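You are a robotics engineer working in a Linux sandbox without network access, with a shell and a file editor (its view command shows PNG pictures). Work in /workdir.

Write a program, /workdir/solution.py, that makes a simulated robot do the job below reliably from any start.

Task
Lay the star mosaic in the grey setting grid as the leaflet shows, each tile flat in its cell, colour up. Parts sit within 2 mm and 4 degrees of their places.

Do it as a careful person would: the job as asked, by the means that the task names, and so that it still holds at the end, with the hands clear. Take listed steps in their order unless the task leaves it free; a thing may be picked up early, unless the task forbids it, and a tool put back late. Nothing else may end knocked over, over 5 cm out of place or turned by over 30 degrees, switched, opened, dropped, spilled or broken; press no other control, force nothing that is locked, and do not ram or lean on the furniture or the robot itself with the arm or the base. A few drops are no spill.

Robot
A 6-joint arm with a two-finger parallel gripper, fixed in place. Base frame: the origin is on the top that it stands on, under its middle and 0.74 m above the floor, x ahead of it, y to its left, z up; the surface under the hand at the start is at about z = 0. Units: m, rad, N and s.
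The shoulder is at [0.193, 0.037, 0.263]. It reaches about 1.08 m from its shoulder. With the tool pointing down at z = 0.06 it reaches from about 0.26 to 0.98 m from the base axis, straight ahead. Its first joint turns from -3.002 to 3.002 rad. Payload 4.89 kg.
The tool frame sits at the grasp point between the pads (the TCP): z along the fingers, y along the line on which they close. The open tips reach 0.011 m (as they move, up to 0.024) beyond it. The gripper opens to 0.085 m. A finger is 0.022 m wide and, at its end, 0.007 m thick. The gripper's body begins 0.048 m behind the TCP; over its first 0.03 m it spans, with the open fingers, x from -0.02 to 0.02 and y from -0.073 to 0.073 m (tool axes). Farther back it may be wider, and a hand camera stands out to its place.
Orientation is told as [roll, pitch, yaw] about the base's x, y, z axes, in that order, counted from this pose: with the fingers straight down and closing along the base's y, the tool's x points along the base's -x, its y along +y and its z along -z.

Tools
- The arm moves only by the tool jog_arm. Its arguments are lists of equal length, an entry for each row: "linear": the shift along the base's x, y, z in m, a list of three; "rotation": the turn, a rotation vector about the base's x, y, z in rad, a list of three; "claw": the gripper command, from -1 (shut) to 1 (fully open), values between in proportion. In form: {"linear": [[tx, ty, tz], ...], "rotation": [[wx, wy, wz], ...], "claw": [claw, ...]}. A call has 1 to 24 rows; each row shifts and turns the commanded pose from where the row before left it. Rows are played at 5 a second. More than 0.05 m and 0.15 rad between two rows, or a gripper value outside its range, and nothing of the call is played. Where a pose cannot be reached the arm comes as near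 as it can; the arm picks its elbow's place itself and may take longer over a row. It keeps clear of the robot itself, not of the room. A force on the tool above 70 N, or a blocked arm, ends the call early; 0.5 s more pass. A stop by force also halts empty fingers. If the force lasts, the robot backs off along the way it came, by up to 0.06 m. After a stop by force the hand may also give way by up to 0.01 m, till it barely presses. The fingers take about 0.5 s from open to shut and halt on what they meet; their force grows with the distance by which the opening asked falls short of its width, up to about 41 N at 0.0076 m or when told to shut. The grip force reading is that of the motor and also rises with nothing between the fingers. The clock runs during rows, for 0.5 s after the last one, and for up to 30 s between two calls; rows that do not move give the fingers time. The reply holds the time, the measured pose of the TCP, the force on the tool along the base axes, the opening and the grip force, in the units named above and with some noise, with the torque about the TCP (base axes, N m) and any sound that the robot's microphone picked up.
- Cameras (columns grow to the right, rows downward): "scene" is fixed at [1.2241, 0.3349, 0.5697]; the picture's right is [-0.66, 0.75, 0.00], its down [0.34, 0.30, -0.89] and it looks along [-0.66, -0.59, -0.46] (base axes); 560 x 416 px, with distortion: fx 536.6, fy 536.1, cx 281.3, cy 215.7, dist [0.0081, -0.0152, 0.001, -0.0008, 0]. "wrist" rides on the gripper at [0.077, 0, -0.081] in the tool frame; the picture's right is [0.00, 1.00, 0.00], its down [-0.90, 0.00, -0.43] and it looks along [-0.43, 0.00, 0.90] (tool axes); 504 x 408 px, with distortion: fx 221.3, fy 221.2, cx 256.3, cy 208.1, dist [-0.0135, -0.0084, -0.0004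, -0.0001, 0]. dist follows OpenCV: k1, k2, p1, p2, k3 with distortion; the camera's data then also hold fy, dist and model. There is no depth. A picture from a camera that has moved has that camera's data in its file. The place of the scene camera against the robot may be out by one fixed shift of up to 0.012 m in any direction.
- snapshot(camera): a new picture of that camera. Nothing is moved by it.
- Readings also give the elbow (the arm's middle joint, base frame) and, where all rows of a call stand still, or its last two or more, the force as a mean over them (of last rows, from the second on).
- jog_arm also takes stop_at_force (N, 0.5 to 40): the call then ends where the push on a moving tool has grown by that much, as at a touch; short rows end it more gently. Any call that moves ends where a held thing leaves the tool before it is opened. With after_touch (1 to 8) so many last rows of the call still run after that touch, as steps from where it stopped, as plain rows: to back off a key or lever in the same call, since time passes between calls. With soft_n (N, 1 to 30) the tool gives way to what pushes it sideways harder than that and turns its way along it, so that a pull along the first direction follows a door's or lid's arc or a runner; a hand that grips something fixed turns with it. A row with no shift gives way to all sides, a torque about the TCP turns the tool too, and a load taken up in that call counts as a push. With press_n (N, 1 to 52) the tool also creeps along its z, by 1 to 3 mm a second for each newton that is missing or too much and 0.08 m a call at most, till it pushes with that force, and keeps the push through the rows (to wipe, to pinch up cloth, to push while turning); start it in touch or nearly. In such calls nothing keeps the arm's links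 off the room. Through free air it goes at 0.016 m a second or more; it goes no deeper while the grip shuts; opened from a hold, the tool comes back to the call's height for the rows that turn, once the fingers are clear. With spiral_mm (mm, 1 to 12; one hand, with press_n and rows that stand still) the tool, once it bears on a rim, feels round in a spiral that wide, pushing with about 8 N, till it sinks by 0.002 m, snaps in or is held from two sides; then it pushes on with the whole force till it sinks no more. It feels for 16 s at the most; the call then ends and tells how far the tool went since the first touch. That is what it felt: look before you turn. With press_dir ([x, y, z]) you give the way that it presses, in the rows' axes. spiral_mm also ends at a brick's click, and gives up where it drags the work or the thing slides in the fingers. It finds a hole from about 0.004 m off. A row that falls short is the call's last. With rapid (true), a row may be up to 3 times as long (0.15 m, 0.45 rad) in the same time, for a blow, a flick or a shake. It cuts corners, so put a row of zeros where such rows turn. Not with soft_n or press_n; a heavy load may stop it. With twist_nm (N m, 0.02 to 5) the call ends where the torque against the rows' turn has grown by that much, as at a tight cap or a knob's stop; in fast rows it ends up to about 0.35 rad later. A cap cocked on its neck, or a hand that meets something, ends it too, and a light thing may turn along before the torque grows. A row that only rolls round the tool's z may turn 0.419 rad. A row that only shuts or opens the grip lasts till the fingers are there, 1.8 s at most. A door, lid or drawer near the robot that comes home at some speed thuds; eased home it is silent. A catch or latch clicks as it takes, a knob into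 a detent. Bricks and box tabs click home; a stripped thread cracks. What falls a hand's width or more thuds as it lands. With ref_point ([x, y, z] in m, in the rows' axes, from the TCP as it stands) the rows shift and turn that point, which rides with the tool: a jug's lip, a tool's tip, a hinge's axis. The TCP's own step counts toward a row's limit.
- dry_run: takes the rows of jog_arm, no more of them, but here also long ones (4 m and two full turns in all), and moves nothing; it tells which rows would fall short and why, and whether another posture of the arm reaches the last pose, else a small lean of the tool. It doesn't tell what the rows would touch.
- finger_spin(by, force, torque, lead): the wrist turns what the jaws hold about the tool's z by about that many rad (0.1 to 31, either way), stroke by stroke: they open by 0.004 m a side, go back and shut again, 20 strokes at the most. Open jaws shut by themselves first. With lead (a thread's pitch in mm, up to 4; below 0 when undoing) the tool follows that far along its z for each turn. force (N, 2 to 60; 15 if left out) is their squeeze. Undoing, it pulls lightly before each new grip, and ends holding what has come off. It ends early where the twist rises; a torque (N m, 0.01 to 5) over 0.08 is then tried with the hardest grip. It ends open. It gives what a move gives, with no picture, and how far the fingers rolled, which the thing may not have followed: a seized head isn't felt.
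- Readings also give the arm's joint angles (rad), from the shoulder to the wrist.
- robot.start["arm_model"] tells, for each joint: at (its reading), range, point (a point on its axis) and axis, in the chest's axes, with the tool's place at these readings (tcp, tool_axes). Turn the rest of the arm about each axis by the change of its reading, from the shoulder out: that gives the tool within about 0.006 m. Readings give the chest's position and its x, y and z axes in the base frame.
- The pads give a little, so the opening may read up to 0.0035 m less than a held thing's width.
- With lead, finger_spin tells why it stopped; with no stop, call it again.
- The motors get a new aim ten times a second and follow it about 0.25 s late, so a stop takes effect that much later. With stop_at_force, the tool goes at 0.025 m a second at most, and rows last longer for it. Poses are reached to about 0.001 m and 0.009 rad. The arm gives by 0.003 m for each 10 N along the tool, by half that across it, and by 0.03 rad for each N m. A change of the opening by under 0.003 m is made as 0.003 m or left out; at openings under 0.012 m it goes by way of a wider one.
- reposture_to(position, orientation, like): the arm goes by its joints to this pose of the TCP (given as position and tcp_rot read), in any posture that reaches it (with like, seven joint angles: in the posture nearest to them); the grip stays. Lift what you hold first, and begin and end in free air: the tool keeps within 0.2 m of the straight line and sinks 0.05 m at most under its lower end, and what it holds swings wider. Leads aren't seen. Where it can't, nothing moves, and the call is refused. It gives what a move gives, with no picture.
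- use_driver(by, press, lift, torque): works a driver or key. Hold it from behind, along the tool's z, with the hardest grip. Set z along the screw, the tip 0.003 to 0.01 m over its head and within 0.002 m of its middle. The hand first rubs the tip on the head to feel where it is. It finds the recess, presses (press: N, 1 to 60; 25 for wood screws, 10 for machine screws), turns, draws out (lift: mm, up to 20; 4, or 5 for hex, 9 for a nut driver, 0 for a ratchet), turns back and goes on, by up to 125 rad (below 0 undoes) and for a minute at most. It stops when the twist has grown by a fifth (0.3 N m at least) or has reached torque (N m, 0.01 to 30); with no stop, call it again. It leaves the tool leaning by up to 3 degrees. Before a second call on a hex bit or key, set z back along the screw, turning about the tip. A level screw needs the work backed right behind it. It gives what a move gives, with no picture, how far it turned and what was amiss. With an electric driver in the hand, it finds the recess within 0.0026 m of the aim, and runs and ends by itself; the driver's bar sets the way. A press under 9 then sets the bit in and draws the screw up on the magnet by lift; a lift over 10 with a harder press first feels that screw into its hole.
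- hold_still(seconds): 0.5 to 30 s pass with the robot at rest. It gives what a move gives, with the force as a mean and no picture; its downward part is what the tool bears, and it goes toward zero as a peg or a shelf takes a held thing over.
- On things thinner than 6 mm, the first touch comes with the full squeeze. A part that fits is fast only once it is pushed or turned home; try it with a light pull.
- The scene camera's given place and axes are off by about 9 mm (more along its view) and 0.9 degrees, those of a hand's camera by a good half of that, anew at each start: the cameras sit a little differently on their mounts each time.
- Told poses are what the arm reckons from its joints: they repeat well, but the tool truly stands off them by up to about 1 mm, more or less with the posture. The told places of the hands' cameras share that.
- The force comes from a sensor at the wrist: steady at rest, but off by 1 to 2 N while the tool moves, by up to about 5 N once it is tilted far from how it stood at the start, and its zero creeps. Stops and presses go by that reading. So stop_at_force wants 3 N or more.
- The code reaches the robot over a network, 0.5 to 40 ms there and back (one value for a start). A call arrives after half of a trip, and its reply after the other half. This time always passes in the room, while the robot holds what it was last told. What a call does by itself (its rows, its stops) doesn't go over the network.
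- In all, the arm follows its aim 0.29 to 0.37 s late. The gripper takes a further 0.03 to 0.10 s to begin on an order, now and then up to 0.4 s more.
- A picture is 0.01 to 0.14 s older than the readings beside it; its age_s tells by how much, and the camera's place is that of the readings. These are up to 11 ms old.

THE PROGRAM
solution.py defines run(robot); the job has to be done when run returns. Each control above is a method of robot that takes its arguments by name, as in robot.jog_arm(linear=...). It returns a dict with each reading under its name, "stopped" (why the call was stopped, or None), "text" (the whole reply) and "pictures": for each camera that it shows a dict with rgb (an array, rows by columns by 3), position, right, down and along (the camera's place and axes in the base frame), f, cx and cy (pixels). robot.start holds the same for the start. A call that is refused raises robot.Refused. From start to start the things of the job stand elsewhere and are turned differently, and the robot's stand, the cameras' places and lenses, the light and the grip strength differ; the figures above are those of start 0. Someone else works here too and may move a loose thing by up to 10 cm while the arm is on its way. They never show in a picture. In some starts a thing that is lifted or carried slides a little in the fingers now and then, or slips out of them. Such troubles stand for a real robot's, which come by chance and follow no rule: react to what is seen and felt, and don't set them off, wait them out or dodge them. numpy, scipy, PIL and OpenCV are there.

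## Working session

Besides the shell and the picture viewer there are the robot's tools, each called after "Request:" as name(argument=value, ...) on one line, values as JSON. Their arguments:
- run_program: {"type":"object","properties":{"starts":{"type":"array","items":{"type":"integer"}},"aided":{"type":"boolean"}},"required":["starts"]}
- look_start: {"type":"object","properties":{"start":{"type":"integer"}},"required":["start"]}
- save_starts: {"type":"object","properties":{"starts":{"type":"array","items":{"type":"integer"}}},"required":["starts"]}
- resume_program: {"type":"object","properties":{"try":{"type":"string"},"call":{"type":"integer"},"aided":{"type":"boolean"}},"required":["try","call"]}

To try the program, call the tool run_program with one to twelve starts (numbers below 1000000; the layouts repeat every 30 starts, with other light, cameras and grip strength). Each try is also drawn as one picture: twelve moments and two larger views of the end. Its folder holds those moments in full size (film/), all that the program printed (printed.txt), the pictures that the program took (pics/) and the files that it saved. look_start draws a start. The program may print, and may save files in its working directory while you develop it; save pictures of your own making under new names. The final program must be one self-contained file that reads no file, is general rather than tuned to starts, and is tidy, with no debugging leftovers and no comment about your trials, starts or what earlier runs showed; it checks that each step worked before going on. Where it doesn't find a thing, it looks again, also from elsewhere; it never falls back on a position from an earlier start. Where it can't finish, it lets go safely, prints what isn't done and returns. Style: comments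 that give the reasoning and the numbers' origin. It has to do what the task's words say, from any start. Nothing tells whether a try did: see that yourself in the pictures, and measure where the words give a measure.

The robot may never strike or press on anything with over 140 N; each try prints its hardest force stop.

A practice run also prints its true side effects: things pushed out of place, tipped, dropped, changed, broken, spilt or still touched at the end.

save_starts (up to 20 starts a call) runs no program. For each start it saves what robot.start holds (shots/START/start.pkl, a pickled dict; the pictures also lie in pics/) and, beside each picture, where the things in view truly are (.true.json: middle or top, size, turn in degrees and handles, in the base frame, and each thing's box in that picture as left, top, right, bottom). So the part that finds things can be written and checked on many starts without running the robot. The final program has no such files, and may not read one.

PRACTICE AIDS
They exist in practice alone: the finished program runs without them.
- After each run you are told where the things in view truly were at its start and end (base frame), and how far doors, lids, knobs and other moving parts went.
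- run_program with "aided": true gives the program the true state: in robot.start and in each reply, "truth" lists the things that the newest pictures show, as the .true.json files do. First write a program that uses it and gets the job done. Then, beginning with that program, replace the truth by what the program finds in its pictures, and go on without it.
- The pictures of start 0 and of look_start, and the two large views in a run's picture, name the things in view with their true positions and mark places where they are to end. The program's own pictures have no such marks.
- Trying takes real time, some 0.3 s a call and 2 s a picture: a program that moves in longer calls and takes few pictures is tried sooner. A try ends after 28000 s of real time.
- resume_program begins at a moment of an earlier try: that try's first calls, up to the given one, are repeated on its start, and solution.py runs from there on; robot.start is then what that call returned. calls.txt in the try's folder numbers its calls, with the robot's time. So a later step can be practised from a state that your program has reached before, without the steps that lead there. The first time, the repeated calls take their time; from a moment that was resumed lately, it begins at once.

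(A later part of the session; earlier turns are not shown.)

```bash
cd /workdir; cat parts/0*.py parts/10_geometry.py parts/20_kinematics.py parts/30_view.py
```

```text
"""Lay the star mosaic: 24 tiles into the setting grid, in the leaflet's order.

The ribs of the grid are only 4 mm high and the tiles stand 3 mm apart, so no finger fits
between two of them. Each tile is therefore pinched by its top few millimetres, measured in
the hand against the grid in one picture, lowered until the fingers are just over its
neighbours, and let go into its cell. All measuring is done with the wrist camera, whose
mount is first calibrated on the grid. Units: m, rad, N.
"""
import contextlib
import itertools

import cv2
import numpy as np
from scipy.optimize import least_squares
from scipy.spatial import ConvexHull
from scipy.spatial.transform import Rotation

UP = np.array([0.0, 0.0, 1.0])


def turn(vector):
    return Rotation.from_rotvec(vector).as_matrix()


def turn_z(angle):
    return turn(angle * UP)


def turn_of(matrix):
    return Rotation.from_matrix(matrix).as_rotvec()


def unit(vector):
    return vector / np.maximum(np.linalg.norm(vector, axis=-1, keepdims=True), 1e-12)


def angle_of(cosine):
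    return np.arccos(np.clip(cosine, -1, 1))


def wrap(angle, period=2 * np.pi):
    return (angle + period / 2) % period - period / 2


def at_height(xy, z):
    xy = np.asarray(xy, float)[..., :2]
    return np.concatenate([xy, np.full(xy.shape[:-1] + (1,), z)], -1)


def box(xs, ys, zs):
    return np.array([[x, y, z] for x in xs for y in ys for z in zs], float)


def prism(corners, low, high):
    return np.vstack([at_height(corners, low), at_height(corners, high)])


class Pose:
    """A rigid placement; `a @ b` chains two, `a(points)` carries points out of its frame."""

    def __init__(self, R, p):
        self.R, self.p = R, np.array(p, float)

    def __matmul__(self, other):
        return Pose(self.R @ other.R, self(other.p))

    def __call__(self, points):
        return np.asarray(points) @ self.R.T + self.p

    def inverse(self):
        return Pose(self.R.T, -self.p @ self.R)

    def shifted(self, shift):
        return Pose(self.R, self.p + shift)

    def nudged(self, step):
        """Turned by step[:3] and shifted by step[3:6], both in its own axes."""
        return Pose(self.R @ turn(step[:3]), self(step[3:6]))

    @property
    def yaw(self):
        return np.arctan2(self.R[1, 0], self.R[0, 0])

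    @property
    def tilt(self):
        """The angle between its z axis and the vertical line."""
        return angle_of(abs(self.R[2, 2]))


def flat_pose(p, yaw):
    return Pose(turn_z(yaw), p)


def levelled(pose):
    """The nearest pose that lies flat."""
    axis = np.cross(pose.R[:, 2], UP)
    angle = np.arctan2(np.linalg.norm(axis), pose.R[2, 2])
    return Pose(turn(unit(axis) * angle) @ pose.R, pose.p)


# ---------------------------------------------------------------- the hand (maker's figures)
TOOL_DOWN = np.diag([-1.0, 1.0, -1.0])
MAX_OPENING = 0.085
PAD_HALF, PAD_THICK, PAD_LONG = 0.011, 0.007, 0.0375
CAMERA_LEAN = np.arcsin(0.43)
CAMERA_ON_TOOL = Pose(turn([0, -CAMERA_LEAN, 0]) @ turn_z(np.pi / 2), [0.077, 0, -0.0806])


def tool_pose(reading):
    return Pose(Rotation.from_euler("xyz", reading["tcp_rot"]).as_matrix() @ TOOL_DOWN,
                reading["position"])


def tip_reach(opening):
    """How far the finger tips stand beyond the TCP. They swing on 57 mm links, which gives
    the stated 11 mm when fully open and 24 mm at the most, near 12 mm of opening."""
    link = 0.05715
    return 0.0243 - link + np.sqrt(link ** 2 - (opening / 2 - 0.006) ** 2)


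def hand_boxes(opening):
    """Pads, then their linkages, as corner points in the tool frame."""
    tip, half = tip_reach(opening), opening / 2
    pads = [box((-PAD_HALF, PAD_HALF), (s * half, s * (half + PAD_THICK)), (tip - PAD_LONG, tip))
            for s in (1, -1)]
    links = [np.vstack([
        box((-0.014, 0.014), (s * (half + 0.003), s * (half + 0.015)), (tip - 0.022,)),
        box((-0.02, 0.02), (s * half, s * (half + 0.031)), (tip - 0.042,)),
        box((-0.02, 0.02), (s * 0.005, s * 0.073), (-0.075,))]) for s in (1, -1)]
    return pads + links


# ---------------------------------------------------------------- the grid and the tiles
# The grid's frame lies in the middle of its floor. The star is made of 45 degree rhombi of
# side 46 mm; that fixes every cell but the 21 mm wide border. The tiles are 3 mm smaller
# than their cells. Ribs, plate and wooden base were measured with the camera and by touch.
SIDE = 0.046
SLANT = SIDE / np.sqrt(2)
INNER = SIDE + SLANT
OUTER = INNER + 0.021
RIB_FOOT, RIB_TOP, RIB_HIGH = 0.0010, 0.0006, 0.004
PLATE_HALF, WOOD_HALF, WOOD_BELOW = 0.110, 0.120, 0.0049
FLOOR_Z = 0.0245
TILE_THICK, BOARD_THICK = 0.016, 0.009
JOINT = 0.003
QUARTERS = [turn_z(k * np.pi / 2) for k in range(4)]

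# One quarter of the ribs; the other three are the same, turned.
RIBS = np.array([
    [(0, 0), (SIDE, 0)], [(0, 0), (SLANT, SLANT)],
    [(SIDE, 0), (INNER, SLANT)], [(SIDE, 0), (INNER, -SLANT)],
    [(SLANT, SLANT), (INNER, SLANT)], [(SLANT, SLANT), (SLANT, INNER)],
    [(INNER, -INNER), (INNER, -SLANT)], [(INNER, -SLANT), (INNER, SLANT)],
    [(INNER, SLANT), (INNER, INNER)], [(INNER, INNER), (INNER, OUTER)],
    [(OUTER, -INNER), (OUTER, -SLANT)], [(OUTER, -SLANT), (OUTER, SLANT)],
    [(OUTER, SLANT), (OUTER, INNER)]])


def rim_of(corners, spacing, spare):
    """Points along a polygon's sides, `spare` short of the corners, and the way out at each."""
    rows = []
    for start, end in zip(corners, np.roll(corners, -1, 0)):
        length, along = np.linalg.norm(end - start), unit(end - start)
        count = int(np.clip(length / spacing, 4, 16))
        rows += [(start + way * along, np.cross(along, UP))
                 for way in np.linspace(spare, length - spare, count)]
    return [np.array(column) for column in zip(*rows)]


class Grip:
    """A way to hold a tile, in the tile's frame: a frame with y along the line on which the
    pads close, the tile's width along that line, and the points midway between the pads at
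    which both meet the tile."""

    def __init__(self, frame, width, patch):
        self.frame, self.width, self.patch = frame, width, patch


def side_grip(corners, degrees):
    """By two sides or corners. The frame lies in the tile's face."""
    axes = turn_z(np.radians(degrees))
    x, y, _ = (corners @ axes).T
    spans = [x[np.abs(y - end) < 1e-6] for end in (y.min(), y.max())]
    along = (max(map(min, spans)) + min(map(max, spans))) / 2
    top = axes @ [along, (y.min() + y.max()) / 2, 0]
    return Grip(Pose(axes, top), np.ptp(y), np.array([top, top - TILE_THICK * UP]))


def face_grip(corners, side):
    """By face and back, 6 mm or more from the corners and at most 20 mm from the middle."""
    middle = corners.mean(0) - TILE_THICK / 2 * UP
    patch = np.clip(0.6 * (corners - corners.mean(0)), -0.02, 0.02)
    return Grip(Pose(turn([side * np.pi / 2, 0, 0]), middle), TILE_THICK, middle + patch)


class Kind:
    """One sort of tile. Its frame lies in the middle of the coloured face, z out of it, y
    across it. `tint` weighs red, green and blue so that greys give 0 and its colour about 1
    more than wood or table; under the likeness `least` a patch cannot be of this kind.
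    `spare` grips only serve to fetch a tile, since they hold it less firmly."""

    def __init__(self, name, rgb, tint, least, cell, across, symmetry, grips, spare=()):
        self.name, self.rgb, self.least = name, np.array(rgb, float), least
        self.tint = None if tint is None else np.array(tint, np.float32)
        corners = at_height(cell, 0.0)
        normals = np.cross(unit(np.roll(corners, -1, 0) - corners), UP)
        before = np.roll(normals, 1, 0)
        corners -= JOINT / 2 * (normals + before) / (1 + (normals * before).sum(1))[:, None]
        axes = turn_z(np.radians(across - 90))
        corners = corners @ axes
        middle = (corners.max(0) + corners.min(0)) / 2
        self.corners = corners - middle
        self.solid = np.vstack([self.corners, self.corners - TILE_THICK * UP])
        self.radius = np.linalg.norm(self.corners, axis=1).max()
        self.rim, self.outward = rim_of(self.corners, 0.004, 0.004)
        # Each cell is given as the pose of a tile seated in it.
        first = Pose(axes, axes @ middle + TILE_THICK * UP)
        self.cells = [Pose(quarter, np.zeros(3)) @ first for quarter in QUARTERS]
        self.alike = [flat_pose(np.zeros(3), 2 * np.pi * k / symmetry) for k in range(symmetry)]
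        axis = unit(self.corners[0]) if len(grips) > 1 else np.array([0.0, 1.0, 0.0])
        self.turned_over = Pose(turn(np.pi * axis), -TILE_THICK * UP)
        self.grips, self.spare = ([side_grip(self.corners, degrees + flip)
                                   for flip in (0, 180) for degrees in group]
                                  for group in (grips, spare))
        self.spare += [face_grip(self.corners, side) for side in (1, -1)]

    def apart(self, pose, other):
        """How far a corner has to go at most between two poses of such a tile."""
        return min(np.linalg.norm((pose @ same)(self.corners) - other(self.corners), axis=1).max()
                   for same in self.alike)


# The leaflet's steps 2 to 6, each with its cell in the first quarter (corners anticlockwise).
# In its view from above, blue lies anticlockwise of each axis and yellow clockwise of it.
KINDS = [
    Kind("blue diamond", rgb=(55, 80, 125), tint=(0, -7, 7), least=0.25,
         cell=[(0, 0), (SIDE, 0), (INNER, SLANT), (SLANT, SLANT)],
         across=90, symmetry=2, grips=(0, 45), spare=(22.5,)),
    Kind("yellow diamond", rgb=(195, 145, 45), tint=(0, 8, -8), least=1.0,
         cell=[(0, 0), (SLANT, SLANT), (SLANT, INNER), (0, SIDE)],
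         across=135, symmetry=2, grips=(0, 45), spare=(22.5,)),
    Kind("white triangle", rgb=(200, 190, 165), tint=None, least=0.0,
         cell=[(SIDE, 0), (INNER, -SLANT), (INNER, SLANT)],
         across=0, symmetry=1, grips=(0,), spare=(45, 90, 135)),
    Kind("red square", rgb=(150, 55, 45), tint=(6, -8, 2), least=0.55,
         cell=[(SLANT, SLANT), (INNER, SLANT), (INNER, INNER), (SLANT, INNER)],
         across=0, symmetry=4, grips=(0, 90)),
    Kind("green bar", rgb=(60, 100, 70), tint=(-6, 9, -3), least=0.25,
         cell=[(INNER, -INNER), (OUTER, -INNER), (OUTER, OUTER), (INNER, OUTER)],
         across=0, symmetry=2, grips=(0,)),
]


# ---------------------------------------------------------------- kinematics
OUTWARD, INWARD = 1, -1     # the hand stands beyond the wrist, or is folded in before it


class Kinematics:
    """The arm's joints in closed form, with the link lengths taken from its own model."""

    def __init__(self, start):
        model = start["arm_model"]
        axes = np.array(model["axis"], float)
        self.used = np.flatnonzero(np.linalg.norm(axes, axis=1) > 0.5)
        self.count = len(axes)
        points, axes = np.array(model["point"])[self.used], axes[self.used]
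        self.low, self.high = np.array(model["range"])[self.used].T
        self.shoulder = points[0] + start["chest position"]
        self.upper, self.fore = (np.linalg.norm(np.cross(points[k + 1] - points[k], axes[1]))
                                 for k in (1, 2))
        self.aside = (points[4] - points[0]) @ axes[1]
        self.wrist = abs((points[5] - points[4]) @ axes[4])
        self.hand = (model["tcp"] - points[4]) @ axes[5]

    def solve(self, pose, posture):
        """Joint angles (elbow up) and the places of the elbow and of the three wrist joints,
        or None where the links cannot meet."""
        x, z = pose.R[:, 0], pose.R[:, 2]
        last = pose.p - self.hand * z
        dx, dy, _ = last - self.shoulder
        radius = np.hypot(dx, dy)
        if radius <= self.aside:
            return None
        swing = np.arctan2(dy, dx) - np.arcsin(self.aside / radius)
        ahead = np.array([np.cos(swing), np.sin(swing), 0.0])
        side = np.array([-ahead[1], ahead[0], 0.0])
        axis = posture * unit(np.cross(side, z))
        middle = last + self.wrist * axis
        first = middle - self.aside * side
        out, up = (first - self.shoulder) @ ahead, first[2] - self.shoulder[2]
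        cosine = (out ** 2 + up ** 2 - self.upper ** 2 - self.fore ** 2) / (
            2 * self.upper * self.fore)
        if abs(cosine) >= 1:
            return None
        bend = np.arccos(cosine)
        lift = np.arctan2(out, up) - np.arctan2(self.fore * np.sin(bend),
                                                self.upper + self.fore * cosine)
        centre = (self.low[3] + self.high[3]) / 2
        pitch = centre + wrap(lift + bend - np.arctan2(axis[2], -axis @ ahead) - centre)
        roll = np.arctan2(np.cross(axis, x) @ z, axis @ x)
        joints = np.array([swing, lift, bend, pitch, posture * angle_of(side @ z), roll])
        elbow = self.shoulder + self.upper * (np.sin(lift) * ahead + np.cos(lift) * UP)
        return joints, np.array([elbow, first, middle, last])

    def pose_at(self, joints):
        swing, lift, bend, pitch, fold, roll = joints
        ahead = np.array([np.cos(swing), np.sin(swing), 0.0])
        side = np.array([-ahead[1], ahead[0], 0.0])
        first = self.shoulder + sum(length * (np.sin(angle) * ahead + np.cos(angle) * UP)
                                    for length, angle in ((self.upper, lift),
                                                          (self.fore, lift + bend)))
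        axis = -np.cos(lift + bend - pitch) * ahead + np.sin(lift + bend - pitch) * UP
        z = np.cos(fold) * side + np.sin(fold) * np.cross(axis, side)
        x = np.cos(roll) * axis + np.sin(roll) * np.cross(z, axis)
        return Pose(np.column_stack([x, np.cross(z, x), z]),
                    first + self.aside * side - self.wrist * axis + self.hand * z)

    def allows(self, joints):
        """Inside the ranges with a margin. The elbow stays 0.15 rad from straight, and short
        of 2.75 rad, just past which the wrist meets the shoulder."""
        return (np.all(joints > self.low + 0.08) and np.all(joints < self.high - 0.08)
                and 0.15 < joints[2] < 2.75 and abs(joints[5]) < 2.9
                and 0.45 < abs(joints[4]) < np.pi - 0.45)

    def as_read(self, joints):
        reading = np.zeros(self.count)
        reading[self.used] = joints
        return reading.tolist()


# ---------------------------------------------------------------- pictures
class View:
    """One picture, with the readings of the tool and its fingers when it was taken."""

    def __init__(self, picture, reading, mount=None, gains=1.0):
        self.rgb = np.float32(picture["rgb"] * gains)
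        self.size = np.array(self.rgb.shape[1::-1])
        self.focal = np.array([picture["f"], picture.get("fy", picture["f"])])
        self.centre = np.array([picture["cx"], picture["cy"]])
        self.dist = np.array(picture.get("dist", np.zeros(5)), float)
        axes = np.column_stack([picture["right"], picture["down"], picture["along"]])
        self.told = Pose(Rotation.from_matrix(axes).as_matrix(), picture["position"])
        self.tool = tool_pose(reading)
        self.opening = reading["gripper_width"]
        if mount is not None:
            # The wrist camera's axes tell the tool's turn more finely than the reading does.
            self.tool = Pose(self.told.R @ CAMERA_ON_TOOL.R.T, self.tool.p)
            self.told = self.tool @ CAMERA_ON_TOOL
        self.set_mount(np.zeros(6) if mount is None else mount)

    def set_mount(self, mount):
        """`mount` is the camera's small turn and shift from where it is told to be."""
        self.camera = self.told.nudged(mount)
        self.hand = self.outline([self.tool(part) for part in hand_boxes(self.opening)])

    def project(self, points, camera=None):
        camera = camera or self.camera
        local = (points - camera.p) @ camera.R
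        depth = np.maximum(local[..., 2], 1e-3)
        # Far outside the picture the distortion polynomial would fold points back into it.
        x, y = np.clip(local[..., 0] / depth, -50, 50), np.clip(local[..., 1] / depth, -50, 50)
        r2 = np.minimum(x * x + y * y, 3.0)
        k1, k2, p1, p2, k3 = self.dist
        radial = 1 + r2 * (k1 + r2 * (k2 + r2 * k3))
        return np.stack([x * radial + 2 * p1 * x * y + p2 * (r2 + 2 * x * x),
                         y * radial + 2 * p2 * x * y + p1 * (r2 + 2 * y * y)],
                        -1) * self.focal + self.centre

    def on_level(self, pixels, z):
        """Where the rays through these pixels meet the level z."""
        ideal = (np.asarray(pixels, float).reshape(-1, 1, 2) - self.centre) / self.focal
        rays = at_height(cv2.undistortPoints(ideal, np.eye(3), self.dist)[:, 0], 1.0)
        rays = rays @ self.camera.R.T
        return self.camera.p + rays * (z - self.camera.p[2]) / np.minimum(rays[:, 2:], -0.05)

    def rise(self, point):
        """The shift that raises `point` by one unit along the camera's ray through it."""
        return (self.camera.p - point) / (self.camera.p[2] - point[2])

    def faces(self, pose):
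        return unit(self.camera.p - pose.p) @ pose.R[:, 2] > 0.3

    def outline(self, solids, margin=0):
        """The mask of the pixels that these convex solids cover."""
        mask = np.zeros(self.rgb.shape[:2], np.uint8)
        for solid in solids:
            # What reaches behind the camera is cut off 30 mm ahead of it.
            depth = (solid - self.camera.p) @ self.camera.R[:, 2] - 0.03
            ahead, behind = np.flatnonzero(depth > 0), np.flatnonzero(depth <= 0)
            cuts = [solid[a] + (solid[b] - solid[a]) * depth[a] / (depth[a] - depth[b])
                    for a, b in itertools.product(ahead, behind)]
            if len(ahead):
                hull = cv2.convexHull(np.int32(self.project(np.vstack([solid[ahead], *cuts])) * 8))
                cv2.fillConvexPoly(mask, hull, 1, shift=3)
        return grown(mask, margin)

    def shows(self, pixels, hidden, border=3):
        inside = np.all((pixels > border) & (pixels < self.size - 1 - border), -1)
        index = np.where(inside[..., None], np.rint(pixels), 0).astype(int)
        return inside & (hidden[index[..., 1], index[..., 0]] == 0)

    def profiles(self, image, pixels, normals, steps):
        """The image across edges: a row for each pixel, averaged over 3 px along the edge."""
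        along = normals[:, ::-1] * [-1, 1]
        centre = pixels[:, None] + steps[None, :, None] * normals[:, None]
        rows = [np.float32(centre + shift * along[:, None]) for shift in (-1, 0, 1)]
        return sum(cv2.remap(image, row[..., 0], row[..., 1], cv2.INTER_CUBIC,
                             borderMode=cv2.BORDER_REPLICATE) for row in rows) / 3

    def across(self, points, outward, along):
        """Unit normals in the picture of edges through `points`, turned to the outer side."""
        pixels = self.project(points)
        tangent = unit(self.project(points + 1e-3 * along) - pixels)
        normals = tangent[:, ::-1] * [-1, 1]
        side = ((self.project(points + 1e-3 * outward) - pixels) * normals).sum(1)
        return normals * np.where(side < 0, -1, 1)[:, None]

    def likeness(self, kind):
        """How much each pixel looks like this kind of tile: by its hue, which shadows leave
        alone, or for white by its weakest channel, less any colour, on a ratio scale."""
        if kind.tint is None:
            grey = np.maximum(self.rgb.min(2) - np.ptp(self.rgb, axis=2), 0)
            return 1.2 * np.log((grey + 30) / 125)
        return self.rgb @ kind.tint / (self.rgb.sum(2) + 25)

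    def bodies(self, kind):
        """1 where a pixel may show any side of such a tile: grey, or its glaze. 0 for table and
        wood, whose red exceeds their green by 4 % of their brightness. 0.5 for other glazes."""
        excess = (self.rgb[..., 0] - self.rgb[..., 1]) / (self.rgb.sum(2) + 25)
        level = np.clip((0.04 - excess) / 0.025, 0, 1)
        for other in KINDS:
            if other.tint is not None:
                level[self.likeness(other) > other.least + 0.15] = 1 if other is kind else 0.5
        return level

    def from_above(self, image, hidden, centre, half, step, z):
        """An image laid flat on the level z (rows go along y), where it is valid, and the
        place of each of its points."""
        ticks = np.arange(-half, half + step / 2, step)
        world = at_height(np.stack(np.meshgrid(ticks + centre[0], ticks + centre[1]), -1), z)
        pixels = np.float32(self.project(world))
        flat = cv2.remap(image, pixels[..., 0], pixels[..., 1], cv2.INTER_LINEAR)
        return flat, self.shows(pixels, grown(hidden, 4)), world


def grown(mask, margin):
    if margin == 0:
        return mask
    return cv2.dilate(mask, cv2.getStructuringElement(cv2.MORPH_ELLIPSE, (2 * margin + 1,) * 2))


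PROFILE_STEP = 0.25


def profile_steps(reach):
    return np.arange(-reach - 0.75, reach + 0.76, PROFILE_STEP)


def peak_places(slopes, steps, index):
    """Sub-sample places of the peaks `index` in rows of slopes, and whether they are peaks."""
    rows = np.arange(len(slopes))
    index = np.clip(index, 1, slopes.shape[1] - 2)
    before, peak, after = (slopes[rows, index + k] for k in (-1, 0, 1))
    shift = 0.5 * (before - after) / np.minimum(before - 2 * peak + after, -1e-6)
    return (steps[2:-2][index] + PROFILE_STEP * np.clip(shift, -1, 1), peak,
            (peak >= before) & (peak >= after))cat: 'parts/0*.py': No such file or directory
```

```bash
cd /workdir; cat parts/40_grid.py parts/45_tiles.py
```

```text
# ---------------------------------------------------------------- finding the grid
RIB_EDGE, PLATE_EDGE, WOOD_EDGE = 0, 1, 2


def grid_edges():
    """Sample points on the grid's edges: foot, crest, outward direction and sort of edge.
    A rib shows as a dark band, bounded on each side by its foot or its crest."""
    rows = []
    for start, end in at_height(RIBS, 0.0):
        for outward in np.outer((1, -1), np.cross(unit(end - start), UP)):
            for share in np.linspace(0.22, 0.78, max(2, int(np.linalg.norm(end - start) / 0.008))):
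                point = start + share * (end - start)
                rows.append((point + RIB_FOOT * outward,
                             point + RIB_TOP * outward + RIB_HIGH * UP, outward, RIB_EDGE))
    for sort, half, z in ((PLATE_EDGE, PLATE_HALF, 0.0), (WOOD_EDGE, WOOD_HALF, -WOOD_BELOW)):
        for y in np.linspace(-0.93, 0.93, 24) * half:
            rows.append(((half, y, z), (half, y, z), (1, 0, 0), sort))
    feet, crests, outwards, sorts = (np.array(column, float) for column in zip(*rows))
    return [np.vstack([part @ quarter.T for quarter in QUARTERS])
            for part in (feet, crests, outwards)] + [np.tile(sorts, 4)]


GRID_EDGES = grid_edges()


def grid_matches(view, grid, hidden, reach):
    """Seek each edge point within `reach` px of where the grid's pose puts it.
    Returns (model points, pixels found, normals) and the number of points sought."""
    feet, crests, outwards, sorts = GRID_EDGES
    world, outward = grid(feet), outwards @ grid.R.T
    normals = view.across(world, outward, np.cross(outward, UP))
    by_crest = ((view.project(grid(crests)) - view.project(world)) * normals).sum(1) > 0
    points = np.where(by_crest[:, None], crests, feet)
    pixels = view.project(grid(points))
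    sight = view.camera.p - world
    # The plate's and the wood's edges are sharp only where their side walls face away.
    sought = (view.shows(pixels, hidden) & (unit(sight)[:, 2] > 0.45)
              & ((sorts == RIB_EDGE) | ((sight * outward).sum(1) < -0.01)))
    points, pixels, normals, sorts = (a[sought] for a in (points, pixels, normals, sorts))
    if len(points) == 0:
        return (points, pixels, normals), 0
    steps = profile_steps(reach)
    rgb = view.profiles(view.rgb, pixels, normals, steps)
    # Outward, the floor is lighter than a rib, wood less blue than the plate, and the table
    # less yellow than the wood, in shadow and in glare alike.
    weights = np.array([(1 / 3, 1 / 3, 1 / 3), (0.5, 0, -1), (0, -1, 0.5)])[sorts.astype(int)]
    rising = (rgb * weights[:, None]).sum(2)
    slopes = rising[:, 4:] - rising[:, :-4]
    place, height, is_peak = peak_places(slopes, steps, slopes.argmax(1))
    found = is_peak & (height > 4)
    return (points[found], (pixels + place[:, None] * normals)[found], normals[found]), len(points)


def misfits(view, matches, pose, camera=None):
    points, pixels, normals = matches
    return ((view.project(pose(points), camera) - pixels) * normals).sum(1)


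def refine_grid(view, grid, hidden, reaches, spread):
    """The grid's yaw, x, y and z from one view, held to `grid` within about `spread`.
    Also returns the share and the number of the edge points that then fit."""
    prior, step = grid, np.zeros(4)
    scale = np.array([spread / PLATE_HALF, spread, spread, spread / 5])
    hidden = grown(hidden, 3)
    for reach in reaches:
        matches, sought = grid_matches(view, grid, hidden, reach)
        if len(matches[0]) < 12:
            return prior, 0.0, 0

        def residuals(x):
            pose = prior.nudged(np.r_[0, 0, x * scale])
            return np.r_[misfits(view, matches, pose) / max(0.3, reach / 4), x]

        fit = least_squares(residuals, step, loss="cauchy")
        step = fit.x
        grid = prior.nudged(np.r_[0, 0, step * scale])
    fitting = int((np.abs(misfits(view, matches, grid)) < 0.7).sum())
    return grid, fitting / sought, fitting


def grid_drawing(laid, yaw, step):
    """The grid as seen from above with the tiles `laid` in it, in rough colours."""
    fine = step / 3
    half = 3 * int(0.124 / step) + 1
    image = np.full((2 * half + 1, 2 * half + 1, 3), (85, 62, 52), np.float32)

    def spots(points):
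        return np.int32(((at_height(points, 0) @ turn_z(yaw).T)[:, :2] / fine + half) * 8)

    for size, rgb in ((WOOD_HALF, (135, 110, 75)), (PLATE_HALF, (150, 150, 140))):
        square = size * np.array([(1, 1), (-1, 1), (-1, -1), (1, -1)])
        cv2.fillConvexPoly(image, spots(square), rgb, shift=3)
    for kind, index in laid:
        cv2.fillConvexPoly(image, spots(kind.cells[index](kind.corners)), kind.rgb.tolist(),
                           shift=3)
    ribs = [spots(at_height(rib, 0) @ quarter.T) for quarter in QUARTERS for rib in RIBS]
    cv2.polylines(image, ribs, False, (45, 45, 45), max(1, round(0.003 / fine)), shift=3)
    return cv2.resize(image, None, fx=1 / 3, fy=1 / 3, interpolation=cv2.INTER_AREA)


def detail(image, valid=None):
    """What is left of a picture without its slow shading, on a ratio scale."""
    image = np.log(np.maximum(image, 0) + 20)
    weight = np.ones(image.shape[:2], np.float32) if valid is None else np.float32(valid)
    weight = weight[..., None]
    level = cv2.GaussianBlur(image * weight, (0, 0), 3) / (
        cv2.GaussianBlur(weight, (0, 0), 3)[..., None] + 1e-6)
    return cv2.GaussianBlur((image - level) * weight, (0, 0), 0.7)


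def search_grid(view, laid, yaws):
    """Slide a drawing of the grid over the flattened picture. Returns its pose, or None."""
    step = 0.0025
    below = view.on_level([view.centre], FLOOR_Z)[0]
    flat, valid, world = view.from_above(view.rgb, view.hand, below, 0.6, step,
                                         FLOOR_Z + RIB_HIGH / 2)
    flat = detail(flat, valid)
    best = (0.0,)
    for yaw in yaws:
        drawing = detail(grid_drawing(laid, yaw, step))
        # A floor under the picture's energy keeps blank regions from scoring.
        energy = cv2.matchTemplate((flat ** 2).sum(2), np.ones(drawing.shape[:2], np.float32),
                                   cv2.TM_CCORR)
        own = (drawing ** 2).sum()
        scores = cv2.matchTemplate(flat, drawing, cv2.TM_CCORR) / np.sqrt(
            own * np.maximum(energy, 0.05 * own))
        row, column = np.unravel_index(scores.argmax(), scores.shape)
        half = drawing.shape[0] // 2
        best = max(best, (scores[row, column], yaw, *world[row + half, column + half, :2]))
    if best[0] < 0.3:
        return None
    return flat_pose([best[2], best[3], FLOOR_Z], best[1])


def calibrate(views, grid, mount):
    """The camera's mount and the grid's pose that fit all these views of the empty grid.
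    Also returns the share of the edge points that fit."""
    x = np.r_[mount, np.zeros(6)]
    # Priors: the stated errors of the mount; the grid is level and at its height to a hair.
    scale = np.array([0.015] * 3 + [0.007] * 3 + [0.002, 0.002, 1, 1, 1, 0.002])
    matches = []
    for view in views:
        view.set_mount(mount)
        own, share, _ = refine_grid(view, grid, grown(view.hand, 8), (10, 7, 4, 2.5), 0.02)
        matches.append(grid_matches(view, own, grown(view.hand, 12), 2.5 if share > 0.3 else 8)[0])
    for reach in (4, 2.5, 1.5, 1.5):
        def residuals(x):
            pose = grid.nudged(x[6:])
            return np.concatenate([misfits(view, own, pose, view.told.nudged(x[:6]))
                                   / max(0.3, reach / 4) for view, own in zip(views, matches)]
                                  + [3 * x / scale])

        x = least_squares(residuals, x, loss="soft_l1", x_scale=1e-3).x
        for view in views:
            view.set_mount(x[:6])
        found = [grid_matches(view, grid.nudged(x[6:]), grown(view.hand, 4), reach)
                 for view in views]
        matches = [own for own, _ in found]
    grid = grid.nudged(x[6:])
    fitting = sum((np.abs(misfits(view, own, grid)) < 0.7).sum()
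                  for view, own in zip(views, matches))
    return x[:6], grid, fitting / max(1, sum(sought for _, sought in found))


def white_balance(views, grid):
    """Gains for red, green and blue that make the floor of the empty grid a neutral grey."""
    spots = grid(np.array([cell.p * [1, 1, 0] for kind in KINDS for cell in kind.cells]))
    shares = []
    for view in views:
        pixels = view.project(spots)
        columns, rows = np.rint(pixels[view.shows(pixels, grown(view.hand, 8))]).astype(int).T
        colours = cv2.blur(view.rgb, (5, 5))[rows, columns]
        shares.append(colours / colours.mean(1, keepdims=True))
    return 1 / np.median(np.vstack(shares), 0)


# ---------------------------------------------------------------- finding tiles
def contrasts(views, maps, turns, places, inner, outer):
    """For many poses of a flat shape: by how much the maps (0 to 1) are higher at its points
    `inner` than at its points `outer`. What is not seen counts as one half."""
    points = np.vstack([inner, outer]) @ turns.transpose(0, 2, 1) + places[:, None]
    total = 0
    for view, values in zip(views, maps):
        pixels = np.float32(view.project(points))
        seen = cv2.remap(values, pixels[..., 0], pixels[..., 1], cv2.INTER_LINEAR,
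                         borderValue=0.5)
        facing = ((view.camera.p - places) * turns[:, :, 2]).sum(1) > 0
        total = total + facing * (seen[:, :len(inner)].mean(1) - seen[:, len(inner):].mean(1))
    return total / len(views)


def climb(score, guesses, spread, rounds=9):
    """Random search: scatter ever more closely round the best guesses so far."""
    random = np.random.default_rng(0)
    scores = score(guesses)
    for turn_number in range(rounds):
        kept = np.argsort(-scores)[:max(3, 24 - 3 * turn_number)]
        fresh = guesses[random.choice(kept, 240)]
        fresh = fresh + random.normal(size=fresh.shape) * spread * 0.75 ** turn_number
        guesses, scores = np.vstack([guesses[kept], fresh]), np.r_[scores[kept], score(fresh)]
    return guesses[scores.argmax()], scores.max()


def tile_spots(view, image, least, hidden, centre, half):
    """Places within `half` of `centre` where the image stands out and exceeds `least`, the
    clearest first, each with the level of its surroundings and its own."""
    step = 0.0025
    flat, valid, world = view.from_above(image, hidden, centre, half, step, 0.022)
    flat = cv2.GaussianBlur(flat, (0, 0), 1.2)
    # An opening with a 60 mm disc wipes out every tile and leaves boards, table and leaflet.
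    disc = cv2.getStructuringElement(cv2.MORPH_ELLIPSE, (25, 25))
    ground = cv2.dilate(cv2.erode(np.where(valid, flat, flat.max()), disc), disc)
    raised = valid & (flat - ground > 0.3) & (flat > least)
    raised &= flat - ground > 0.5 * cv2.dilate(raised * (flat - ground), np.ones((7, 7)))
    depth = cv2.GaussianBlur(cv2.distanceTransform(np.uint8(raised), cv2.DIST_L2, 5), (0, 0), 1)
    rows, columns = np.nonzero((depth >= cv2.dilate(depth, np.ones((9, 9)))) & (depth > 1.6))
    spots = []
    for at in sorted(zip(rows, columns), key=lambda at: ground[at] - flat[at]):
        if all(np.linalg.norm(world[at] - spot[0]) > 0.018 for spot in spots):
            spots.append((world[at], ground[at], flat[at]))
    return spots


def guess_tile(view, hidden, kind, spot, tilts, highest):
    """The pose, within a few millimetres, that best covers the coloured patch at `spot`,
    and its score from 0 to 1. It starts from `tilts` (rad), resting no higher than `highest`."""
    point, low, high = spot
    level = np.clip((view.likeness(kind) - low) / (high - low) * 2.5 - 0.9, 0, 1)
    level = np.float32(np.where(hidden > 0, 0.5, level))
    inner = np.vstack([kind.rim - 0.002 * kind.outward, 0.5 * kind.rim[::2]])
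    outer = kind.rim + 0.003 * kind.outward

    def poses(x):
        """From yaw, tilt about two axes, shift in the face and height of the lowest corner."""
        turns = (Rotation.from_rotvec(x[:, :1] * UP)
                 * Rotation.from_rotvec(at_height(x[:, 1:3], 0))).as_matrix()
        places = point + (turns @ at_height(x[:, 3:5], 0)[..., None])[..., 0]
        z = np.clip(x[:, 5], 0, highest) - (turns[:, 2] @ kind.solid.T).min(1)
        return turns, places + (z - places[:, 2])[:, None] * view.rise(point)

    random, count = np.random.default_rng(0), 600 * len(tilts)
    tilt = random.choice(tilts, count)
    heading = random.uniform(0, 2 * np.pi, count)
    guesses = np.column_stack([
        random.uniform(0, 2 * np.pi, count), tilt * np.cos(heading), tilt * np.sin(heading),
        random.uniform(-1, 1, (count, 2)) * [kind.radius - 0.015, 0.005],
        random.uniform(-0.005, highest + 0.005, count)])
    lean = 0.15 if max(tilts) else 0.0
    spread = np.array([0.006 / kind.radius, lean, lean * 0.035 / kind.radius,
                       kind.radius / 8, 0.003, 0.005])
    best, score = climb(lambda x: contrasts([view], [level], *poses(x), inner, outer),
                        guesses, spread)
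    turns, places = poses(best[None])
    return Pose(turns[0], places[0]), score


def tile_matches(view, kind, pose, hidden, reach):
    """Seek the outline of the coloured glaze within `reach` px of where the pose puts it.
    Returns (model points, pixels found, normals), their errors in px and the number sought."""
    outward = kind.outward @ pose.R.T
    # On a side that faces the camera the glaze runs down by 2.7 mm before the grey begins.
    # White tiles have no hue to tell the two apart; their edge shows 1 mm under the face.
    near = ((view.camera.p - pose(kind.rim)) * outward).sum(1) > 0
    points = kind.rim - np.outer(near * (0.001 if kind.tint is None else 0.0027), UP)
    pixels = view.project(pose(points))
    normals = view.across(pose(points), outward, np.cross(outward, pose.R[:, 2]))
    sought = view.shows(pixels, hidden) & view.shows(pixels + 1.5 * normals, hidden)
    points, pixels, normals, near = (a[sought] for a in (points, pixels, normals, near))
    if len(points) == 0:
        return (points, pixels, normals), np.zeros(0), 0
    steps = profile_steps(reach)
    rgb = view.profiles(view.rgb, pixels, normals, steps)
    inside = view.profiles(view.rgb, pixels, normals, np.array([-reach - 1.5]))[:, 0]
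    if kind.tint is None:
        change = rgb[:, :-4] - rgb[:, 4:]
        slopes = np.linalg.norm(change, axis=2) / (inside.sum(1)[:, None] + 25) * 5
        # The face is even, so its edge is the first clear change on the way out.
        clear = slopes > np.maximum(0.1, 0.3 * slopes.max(1, keepdims=True))
        index = (clear[:, :-1] & (slopes[:, :-1] > slopes[:, 1:])).argmax(1)
    else:
        # Against the background, colours mix in proportion. Toward the tile's own side the
        # shading changes as well, which dividing by the brightness takes out.
        light = np.where(near[:, None], rgb.sum(2), inside.sum(1)[:, None]) + 25
        tinted = rgb @ kind.tint / light
        slopes = tinted[:, :-4] - tinted[:, 4:]
        index = slopes.argmax(1)
    place, height, is_peak = peak_places(slopes, steps, index)
    found = is_peak & (height > 0.08)
    matches = points[found], (pixels + place[:, None] * normals)[found], normals[found]
    return matches, np.where(near, 0.6, 0.3)[found], len(points)


def refine_tile(views, hiddens, kind, pose, spread, reaches=(4, 2.5, 1.5)):
    """Fit the tile's outline in all views, held to `pose` within the six rows of `spread`
    (turns and shifts). Returns the pose and how well the outline then fits, from 0 to 1."""
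    prior, step = pose, np.zeros(7)

    def strays(x):
        # Blur swells a bright outline by 0 to 0.3 px, which is fitted along with the pose.
        trial = prior.nudged(x[:6] @ spread)
        return np.concatenate([misfits(view, matches, trial) + 0.15 * (1 + x[6])
                               for view, (matches, _, _) in zip(views, found)])

    def residuals(x):
        # Stray points count less and less. Neighbouring points share their errors,
        # so four of them weigh as one against the prior.
        off = strays(x) / np.maximum(errors, reach / 4)
        return np.r_[np.sign(off) * np.sqrt(np.log1p(off ** 2)) / 2, x]

    for reach in reaches:
        found = [tile_matches(view, kind, pose, hidden, reach)
                 for view, hidden in zip(views, hiddens)]
        errors = np.concatenate([own for _, own, _ in found])
        step = least_squares(residuals, step, max_nfev=15).x
        pose = prior.nudged(step[:6] @ spread)
    fitting = (1 / (1 + (strays(step) / (2 * errors)) ** 2)).sum()
    return pose, fitting / max(12, sum(sought for *_, sought in found))


# Spreads for refine_tile: a tile that lies flat at an unsure height, and one that may lean.
LYING = np.diag([1e-3, 1e-3, 0.1, 0.004, 0.004, 0.008])
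LEANING = np.diag([0.3, 0.3, 0.15, 0.006, 0.006, 0.008])


def settle_tile(views, hiddens, kind, pose):
    """Refine a guess in the last view, then in all that show the face. The tile counts as
    flat if that fits about as well. Returns the pose, its fit and the number of those views."""
    pose, fit = refine_tile(views[-1:], hiddens[-1:], kind, pose, LEANING)
    facing = [(view, hidden) for view, hidden in zip(views, hiddens) if view.faces(pose)]
    if not facing:
        return pose, 0.0, 0
    pose, fit = refine_tile(*zip(*facing), kind, pose, LEANING)
    if pose.tilt < np.radians(7):
        flat, flat_fit = refine_tile(*zip(*facing), kind, levelled(pose), LYING)
        if flat_fit > fit - 0.05:
            pose, fit = levelled(flat), max(fit, flat_fit)
    return pose, fit, len(facing)


def body_contrasts(view, level, kind, turns, places):
    """For many poses of a tile: by how much the map `level` is higher just inside its whole
    outline than just outside, taken 1.5 px and 4 px to either side."""
    count = len(kind.corners)
    sides = np.cross(np.roll(kind.corners, -1, 0) - kind.corners, UP)
    eye = np.einsum("nij,ni->nj", turns, view.camera.p - places)
    side_on = eye @ sides.T > (sides * kind.corners).sum(1)
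    # An edge is on the outline where one of its two faces is seen and the other is not.
    bounding = np.hstack([side_on != (eye[:, 2:] > 0), side_on != (eye[:, 2:] < -TILE_THICK),
                          side_on != np.roll(side_on, 1, 1)])
    ring = np.arange(count)
    corners = np.float32(view.project(kind.solid @ turns.transpose(0, 2, 1) + places[:, None]))
    starts = corners[:, np.r_[ring, ring + count, ring]]
    spans = corners[:, np.r_[np.roll(ring, -1), np.roll(ring, -1) + count, ring + count]] - starts
    normals = unit(spans[..., ::-1] * np.float32([1, -1]))
    normals *= np.sign(((starts - corners.mean(1, keepdims=True)) * normals).sum(2))[..., None]
    total = 0
    for share, offset in itertools.product((0.15, 0.5, 0.85), (-4, -1.5, 1.5, 4)):
        pixels = starts + share * spans + offset * normals
        total = total - np.sign(offset) / 6 * cv2.remap(
            level, pixels[..., 0], pixels[..., 1], cv2.INTER_LINEAR, borderValue=0.5)
    weights = bounding * np.linalg.norm(spans, axis=2)
    return (total * weights).sum(1) / (weights.sum(1) + 1e-9)


def glaze_lead(views, kind, pose):
    """By how much the tile's sides look more like glaze next to its face than next to its back."""
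    leads = []
    for view in views:
        sight = unit(view.camera.p - pose(kind.rim))
        rim = kind.rim[(sight * (kind.outward @ pose.R.T)).sum(1) > 0.4]
        if len(rim):
            depths = np.array([0.0012, 0.002, TILE_THICK - 0.002, TILE_THICK - 0.0012])
            pixels = np.float32(view.project(pose(rim[:, None] - np.outer(depths, UP))))
            seen = cv2.remap(view.likeness(kind), pixels[..., 0], pixels[..., 1], cv2.INTER_LINEAR)
            leads += list(seen[:, :2].max(1) - seen[:, 2:].max(1))
    return np.median(leads) if leads else 0.0


def guess_body(views, hiddens, kind, point, highest):
    """The pose that best fits the whole outline of a tile near `point` in these views, and
    its score from 0 to 1. That serves where its face is not seen or does not stand out."""
    levels = [np.float32(np.where(hidden > 0, 0.5, view.bodies(kind)))
              for view, hidden in zip(views, hiddens)]
    middle = kind.solid.mean(0)

    def poses(x):
        """From the turn, the shift of its middle and the height of its lowest corner."""
        turns = Rotation.from_rotvec(x[:, :3]).as_matrix()
        z = np.clip(x[:, 5], 0, highest) - (turns[:, 2] @ (kind.solid - middle).T).min(1)
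        places = point + at_height(x[:, 3:5], 0) + np.outer(z - point[2], views[-1].rise(point))
        return turns, places - turns @ middle

    def score(x):
        return np.mean([body_contrasts(view, level, kind, *poses(x))
                        for view, level in zip(views, levels)], 0)

    random, best = np.random.default_rng(0), []
    for _ in range(4):
        guesses = np.column_stack([Rotation.random(1500, random).as_rotvec(),
                                   random.uniform(-0.6, 0.6, (1500, 2)) * kind.radius,
                                   random.uniform(-0.005, highest + 0.005, 1500)])
        best.append(climb(score, guesses, np.array([0.25] * 3 + [0.004] * 3), 11))
    x, score = max(best, key=lambda result: result[1])
    turns, places = poses(x[None])
    pose = Pose(turns[0], places[0])
    # Turned over, the tile has the same outline; the glaze on its sides tells the two apart.
    return max(pose, pose @ kind.turned_over, key=lambda own: glaze_lead(views, kind, own)), score


def measure_body(views, hiddens, kind, point, highest):
    """The pose of a tile by its whole outline, or None. Other grey things pass for a tile
    less easily the more views there are, and have no band of glaze."""
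    pose, score = guess_body(views, hiddens, kind, point, highest)
    dbg("   body %.2f tilt %.0f glaze %.2f" % (score, np.degrees(angle_of(pose.R[2, 2])), glaze_lead(views, kind, pose)))  #DEV
    if score < 0.86 - 0.05 * len(views) or kind.tint is not None and glaze_lead(views, kind, pose) < 0.1:
        return None
    return levelled(pose) if pose.R[2, 2] > np.cos(np.radians(7)) else pose


def measure_face(views, hiddens, kind, spot, highest, least_fit):
    """The pose of the tile whose face is at `spot` in the last view, or None, and the number
    of the views that show this face."""
    best, best_fit = (None, 0), least_fit
    for tilts in ((0.0,), (0.25, 0.5, 0.75)):
        pose, score = guess_tile(views[-1], hiddens[-1], kind, spot, tilts, highest)
        dbg("   score %.2f" % score) if score < 0.78 else 0  #DEV
        if score < 0.78:
            continue
        pose, fit, count = settle_tile(views, hiddens, kind, pose)
        dbg("   try", tilts[0], "%.2f %.2f" % (score, fit), count, "tilt %.0f" % np.degrees(pose.tilt), "low %.1f" % (1000 * pose(kind.solid)[:, 2].min()))  #DEV
        if fit > best_fit and -0.006 < pose(kind.solid)[:, 2].min() < highest + 0.008:
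            # A steeper pose has to do clearly better than a flatter one.
            best, best_fit = (pose, count), fit + 0.03
        if best_fit > 0.88:
            break
    return best


# ---------------------------------------------------------------- the leaflet and the boards
# The leaflet is an A3 sheet that leans back by 30 degrees. Its frame lies in the middle of
# its foot, with y up the sheet and z out of its face. The boards were measured in pictures.
LEAFLET = np.array([(-0.21, 0, 0), (0.21, 0, 0), (0.21, 0.297, 0), (-0.21, 0.297, 0)])
LEAFLET_LEAN = turn([np.pi / 3, 0, 0])
BOARD = at_height([(-0.137, -0.152), (0.137, -0.152), (0.137, 0.152), (-0.137, 0.152)], BOARD_THICK)


def paper(view):
    """From 0 to 1. Closing fills in the print; the paper is the brightest broad thing."""
    light = cv2.morphologyEx(view.rgb.min(2), cv2.MORPH_CLOSE, np.ones((7, 7)))
    return np.clip((light - 110) / 60, 0, 1)


def wood(view):
    """From 0 to 1. Green exceeds blue by 7 % of the brightness in wood, by 4 % in the table."""
    return np.clip(((view.rgb[..., 1] - view.rgb[..., 2]) / (view.rgb.sum(2) + 25) - 0.043) / 0.02, 0, 1)


def fit_sheet(views, material, corners, lean, guesses, margin, screens=()):
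    """The pose, to about `margin`, of a flat thing of this material and outline, and its score
    from 0 to 1. Each guess is its x, y and yaw."""
    maps = [np.float32(np.where(grown(view.hand, 5) | view.outline(screens), 0.5, material(view)))
            for view in views]
    rim, outward = rim_of(corners, 0.02, 0.02)
    inner = np.vstack([rim - margin * outward, rim - 3 * margin * outward])
    outer = np.vstack([rim + margin * outward, rim + 1.5 * margin * outward])

    def poses(x):
        return Rotation.from_rotvec(x[:, 2:] * UP).as_matrix() @ lean, at_height(x[:, :2], 0)

    best, score = climb(lambda x: contrasts(views, maps, *poses(x), inner, outer),
                        np.array(guesses), np.array([0.02, 0.02, 0.08]), 14)
    turns, places = poses(best[None])
    return Pose(turns[0], places[0]), score
```

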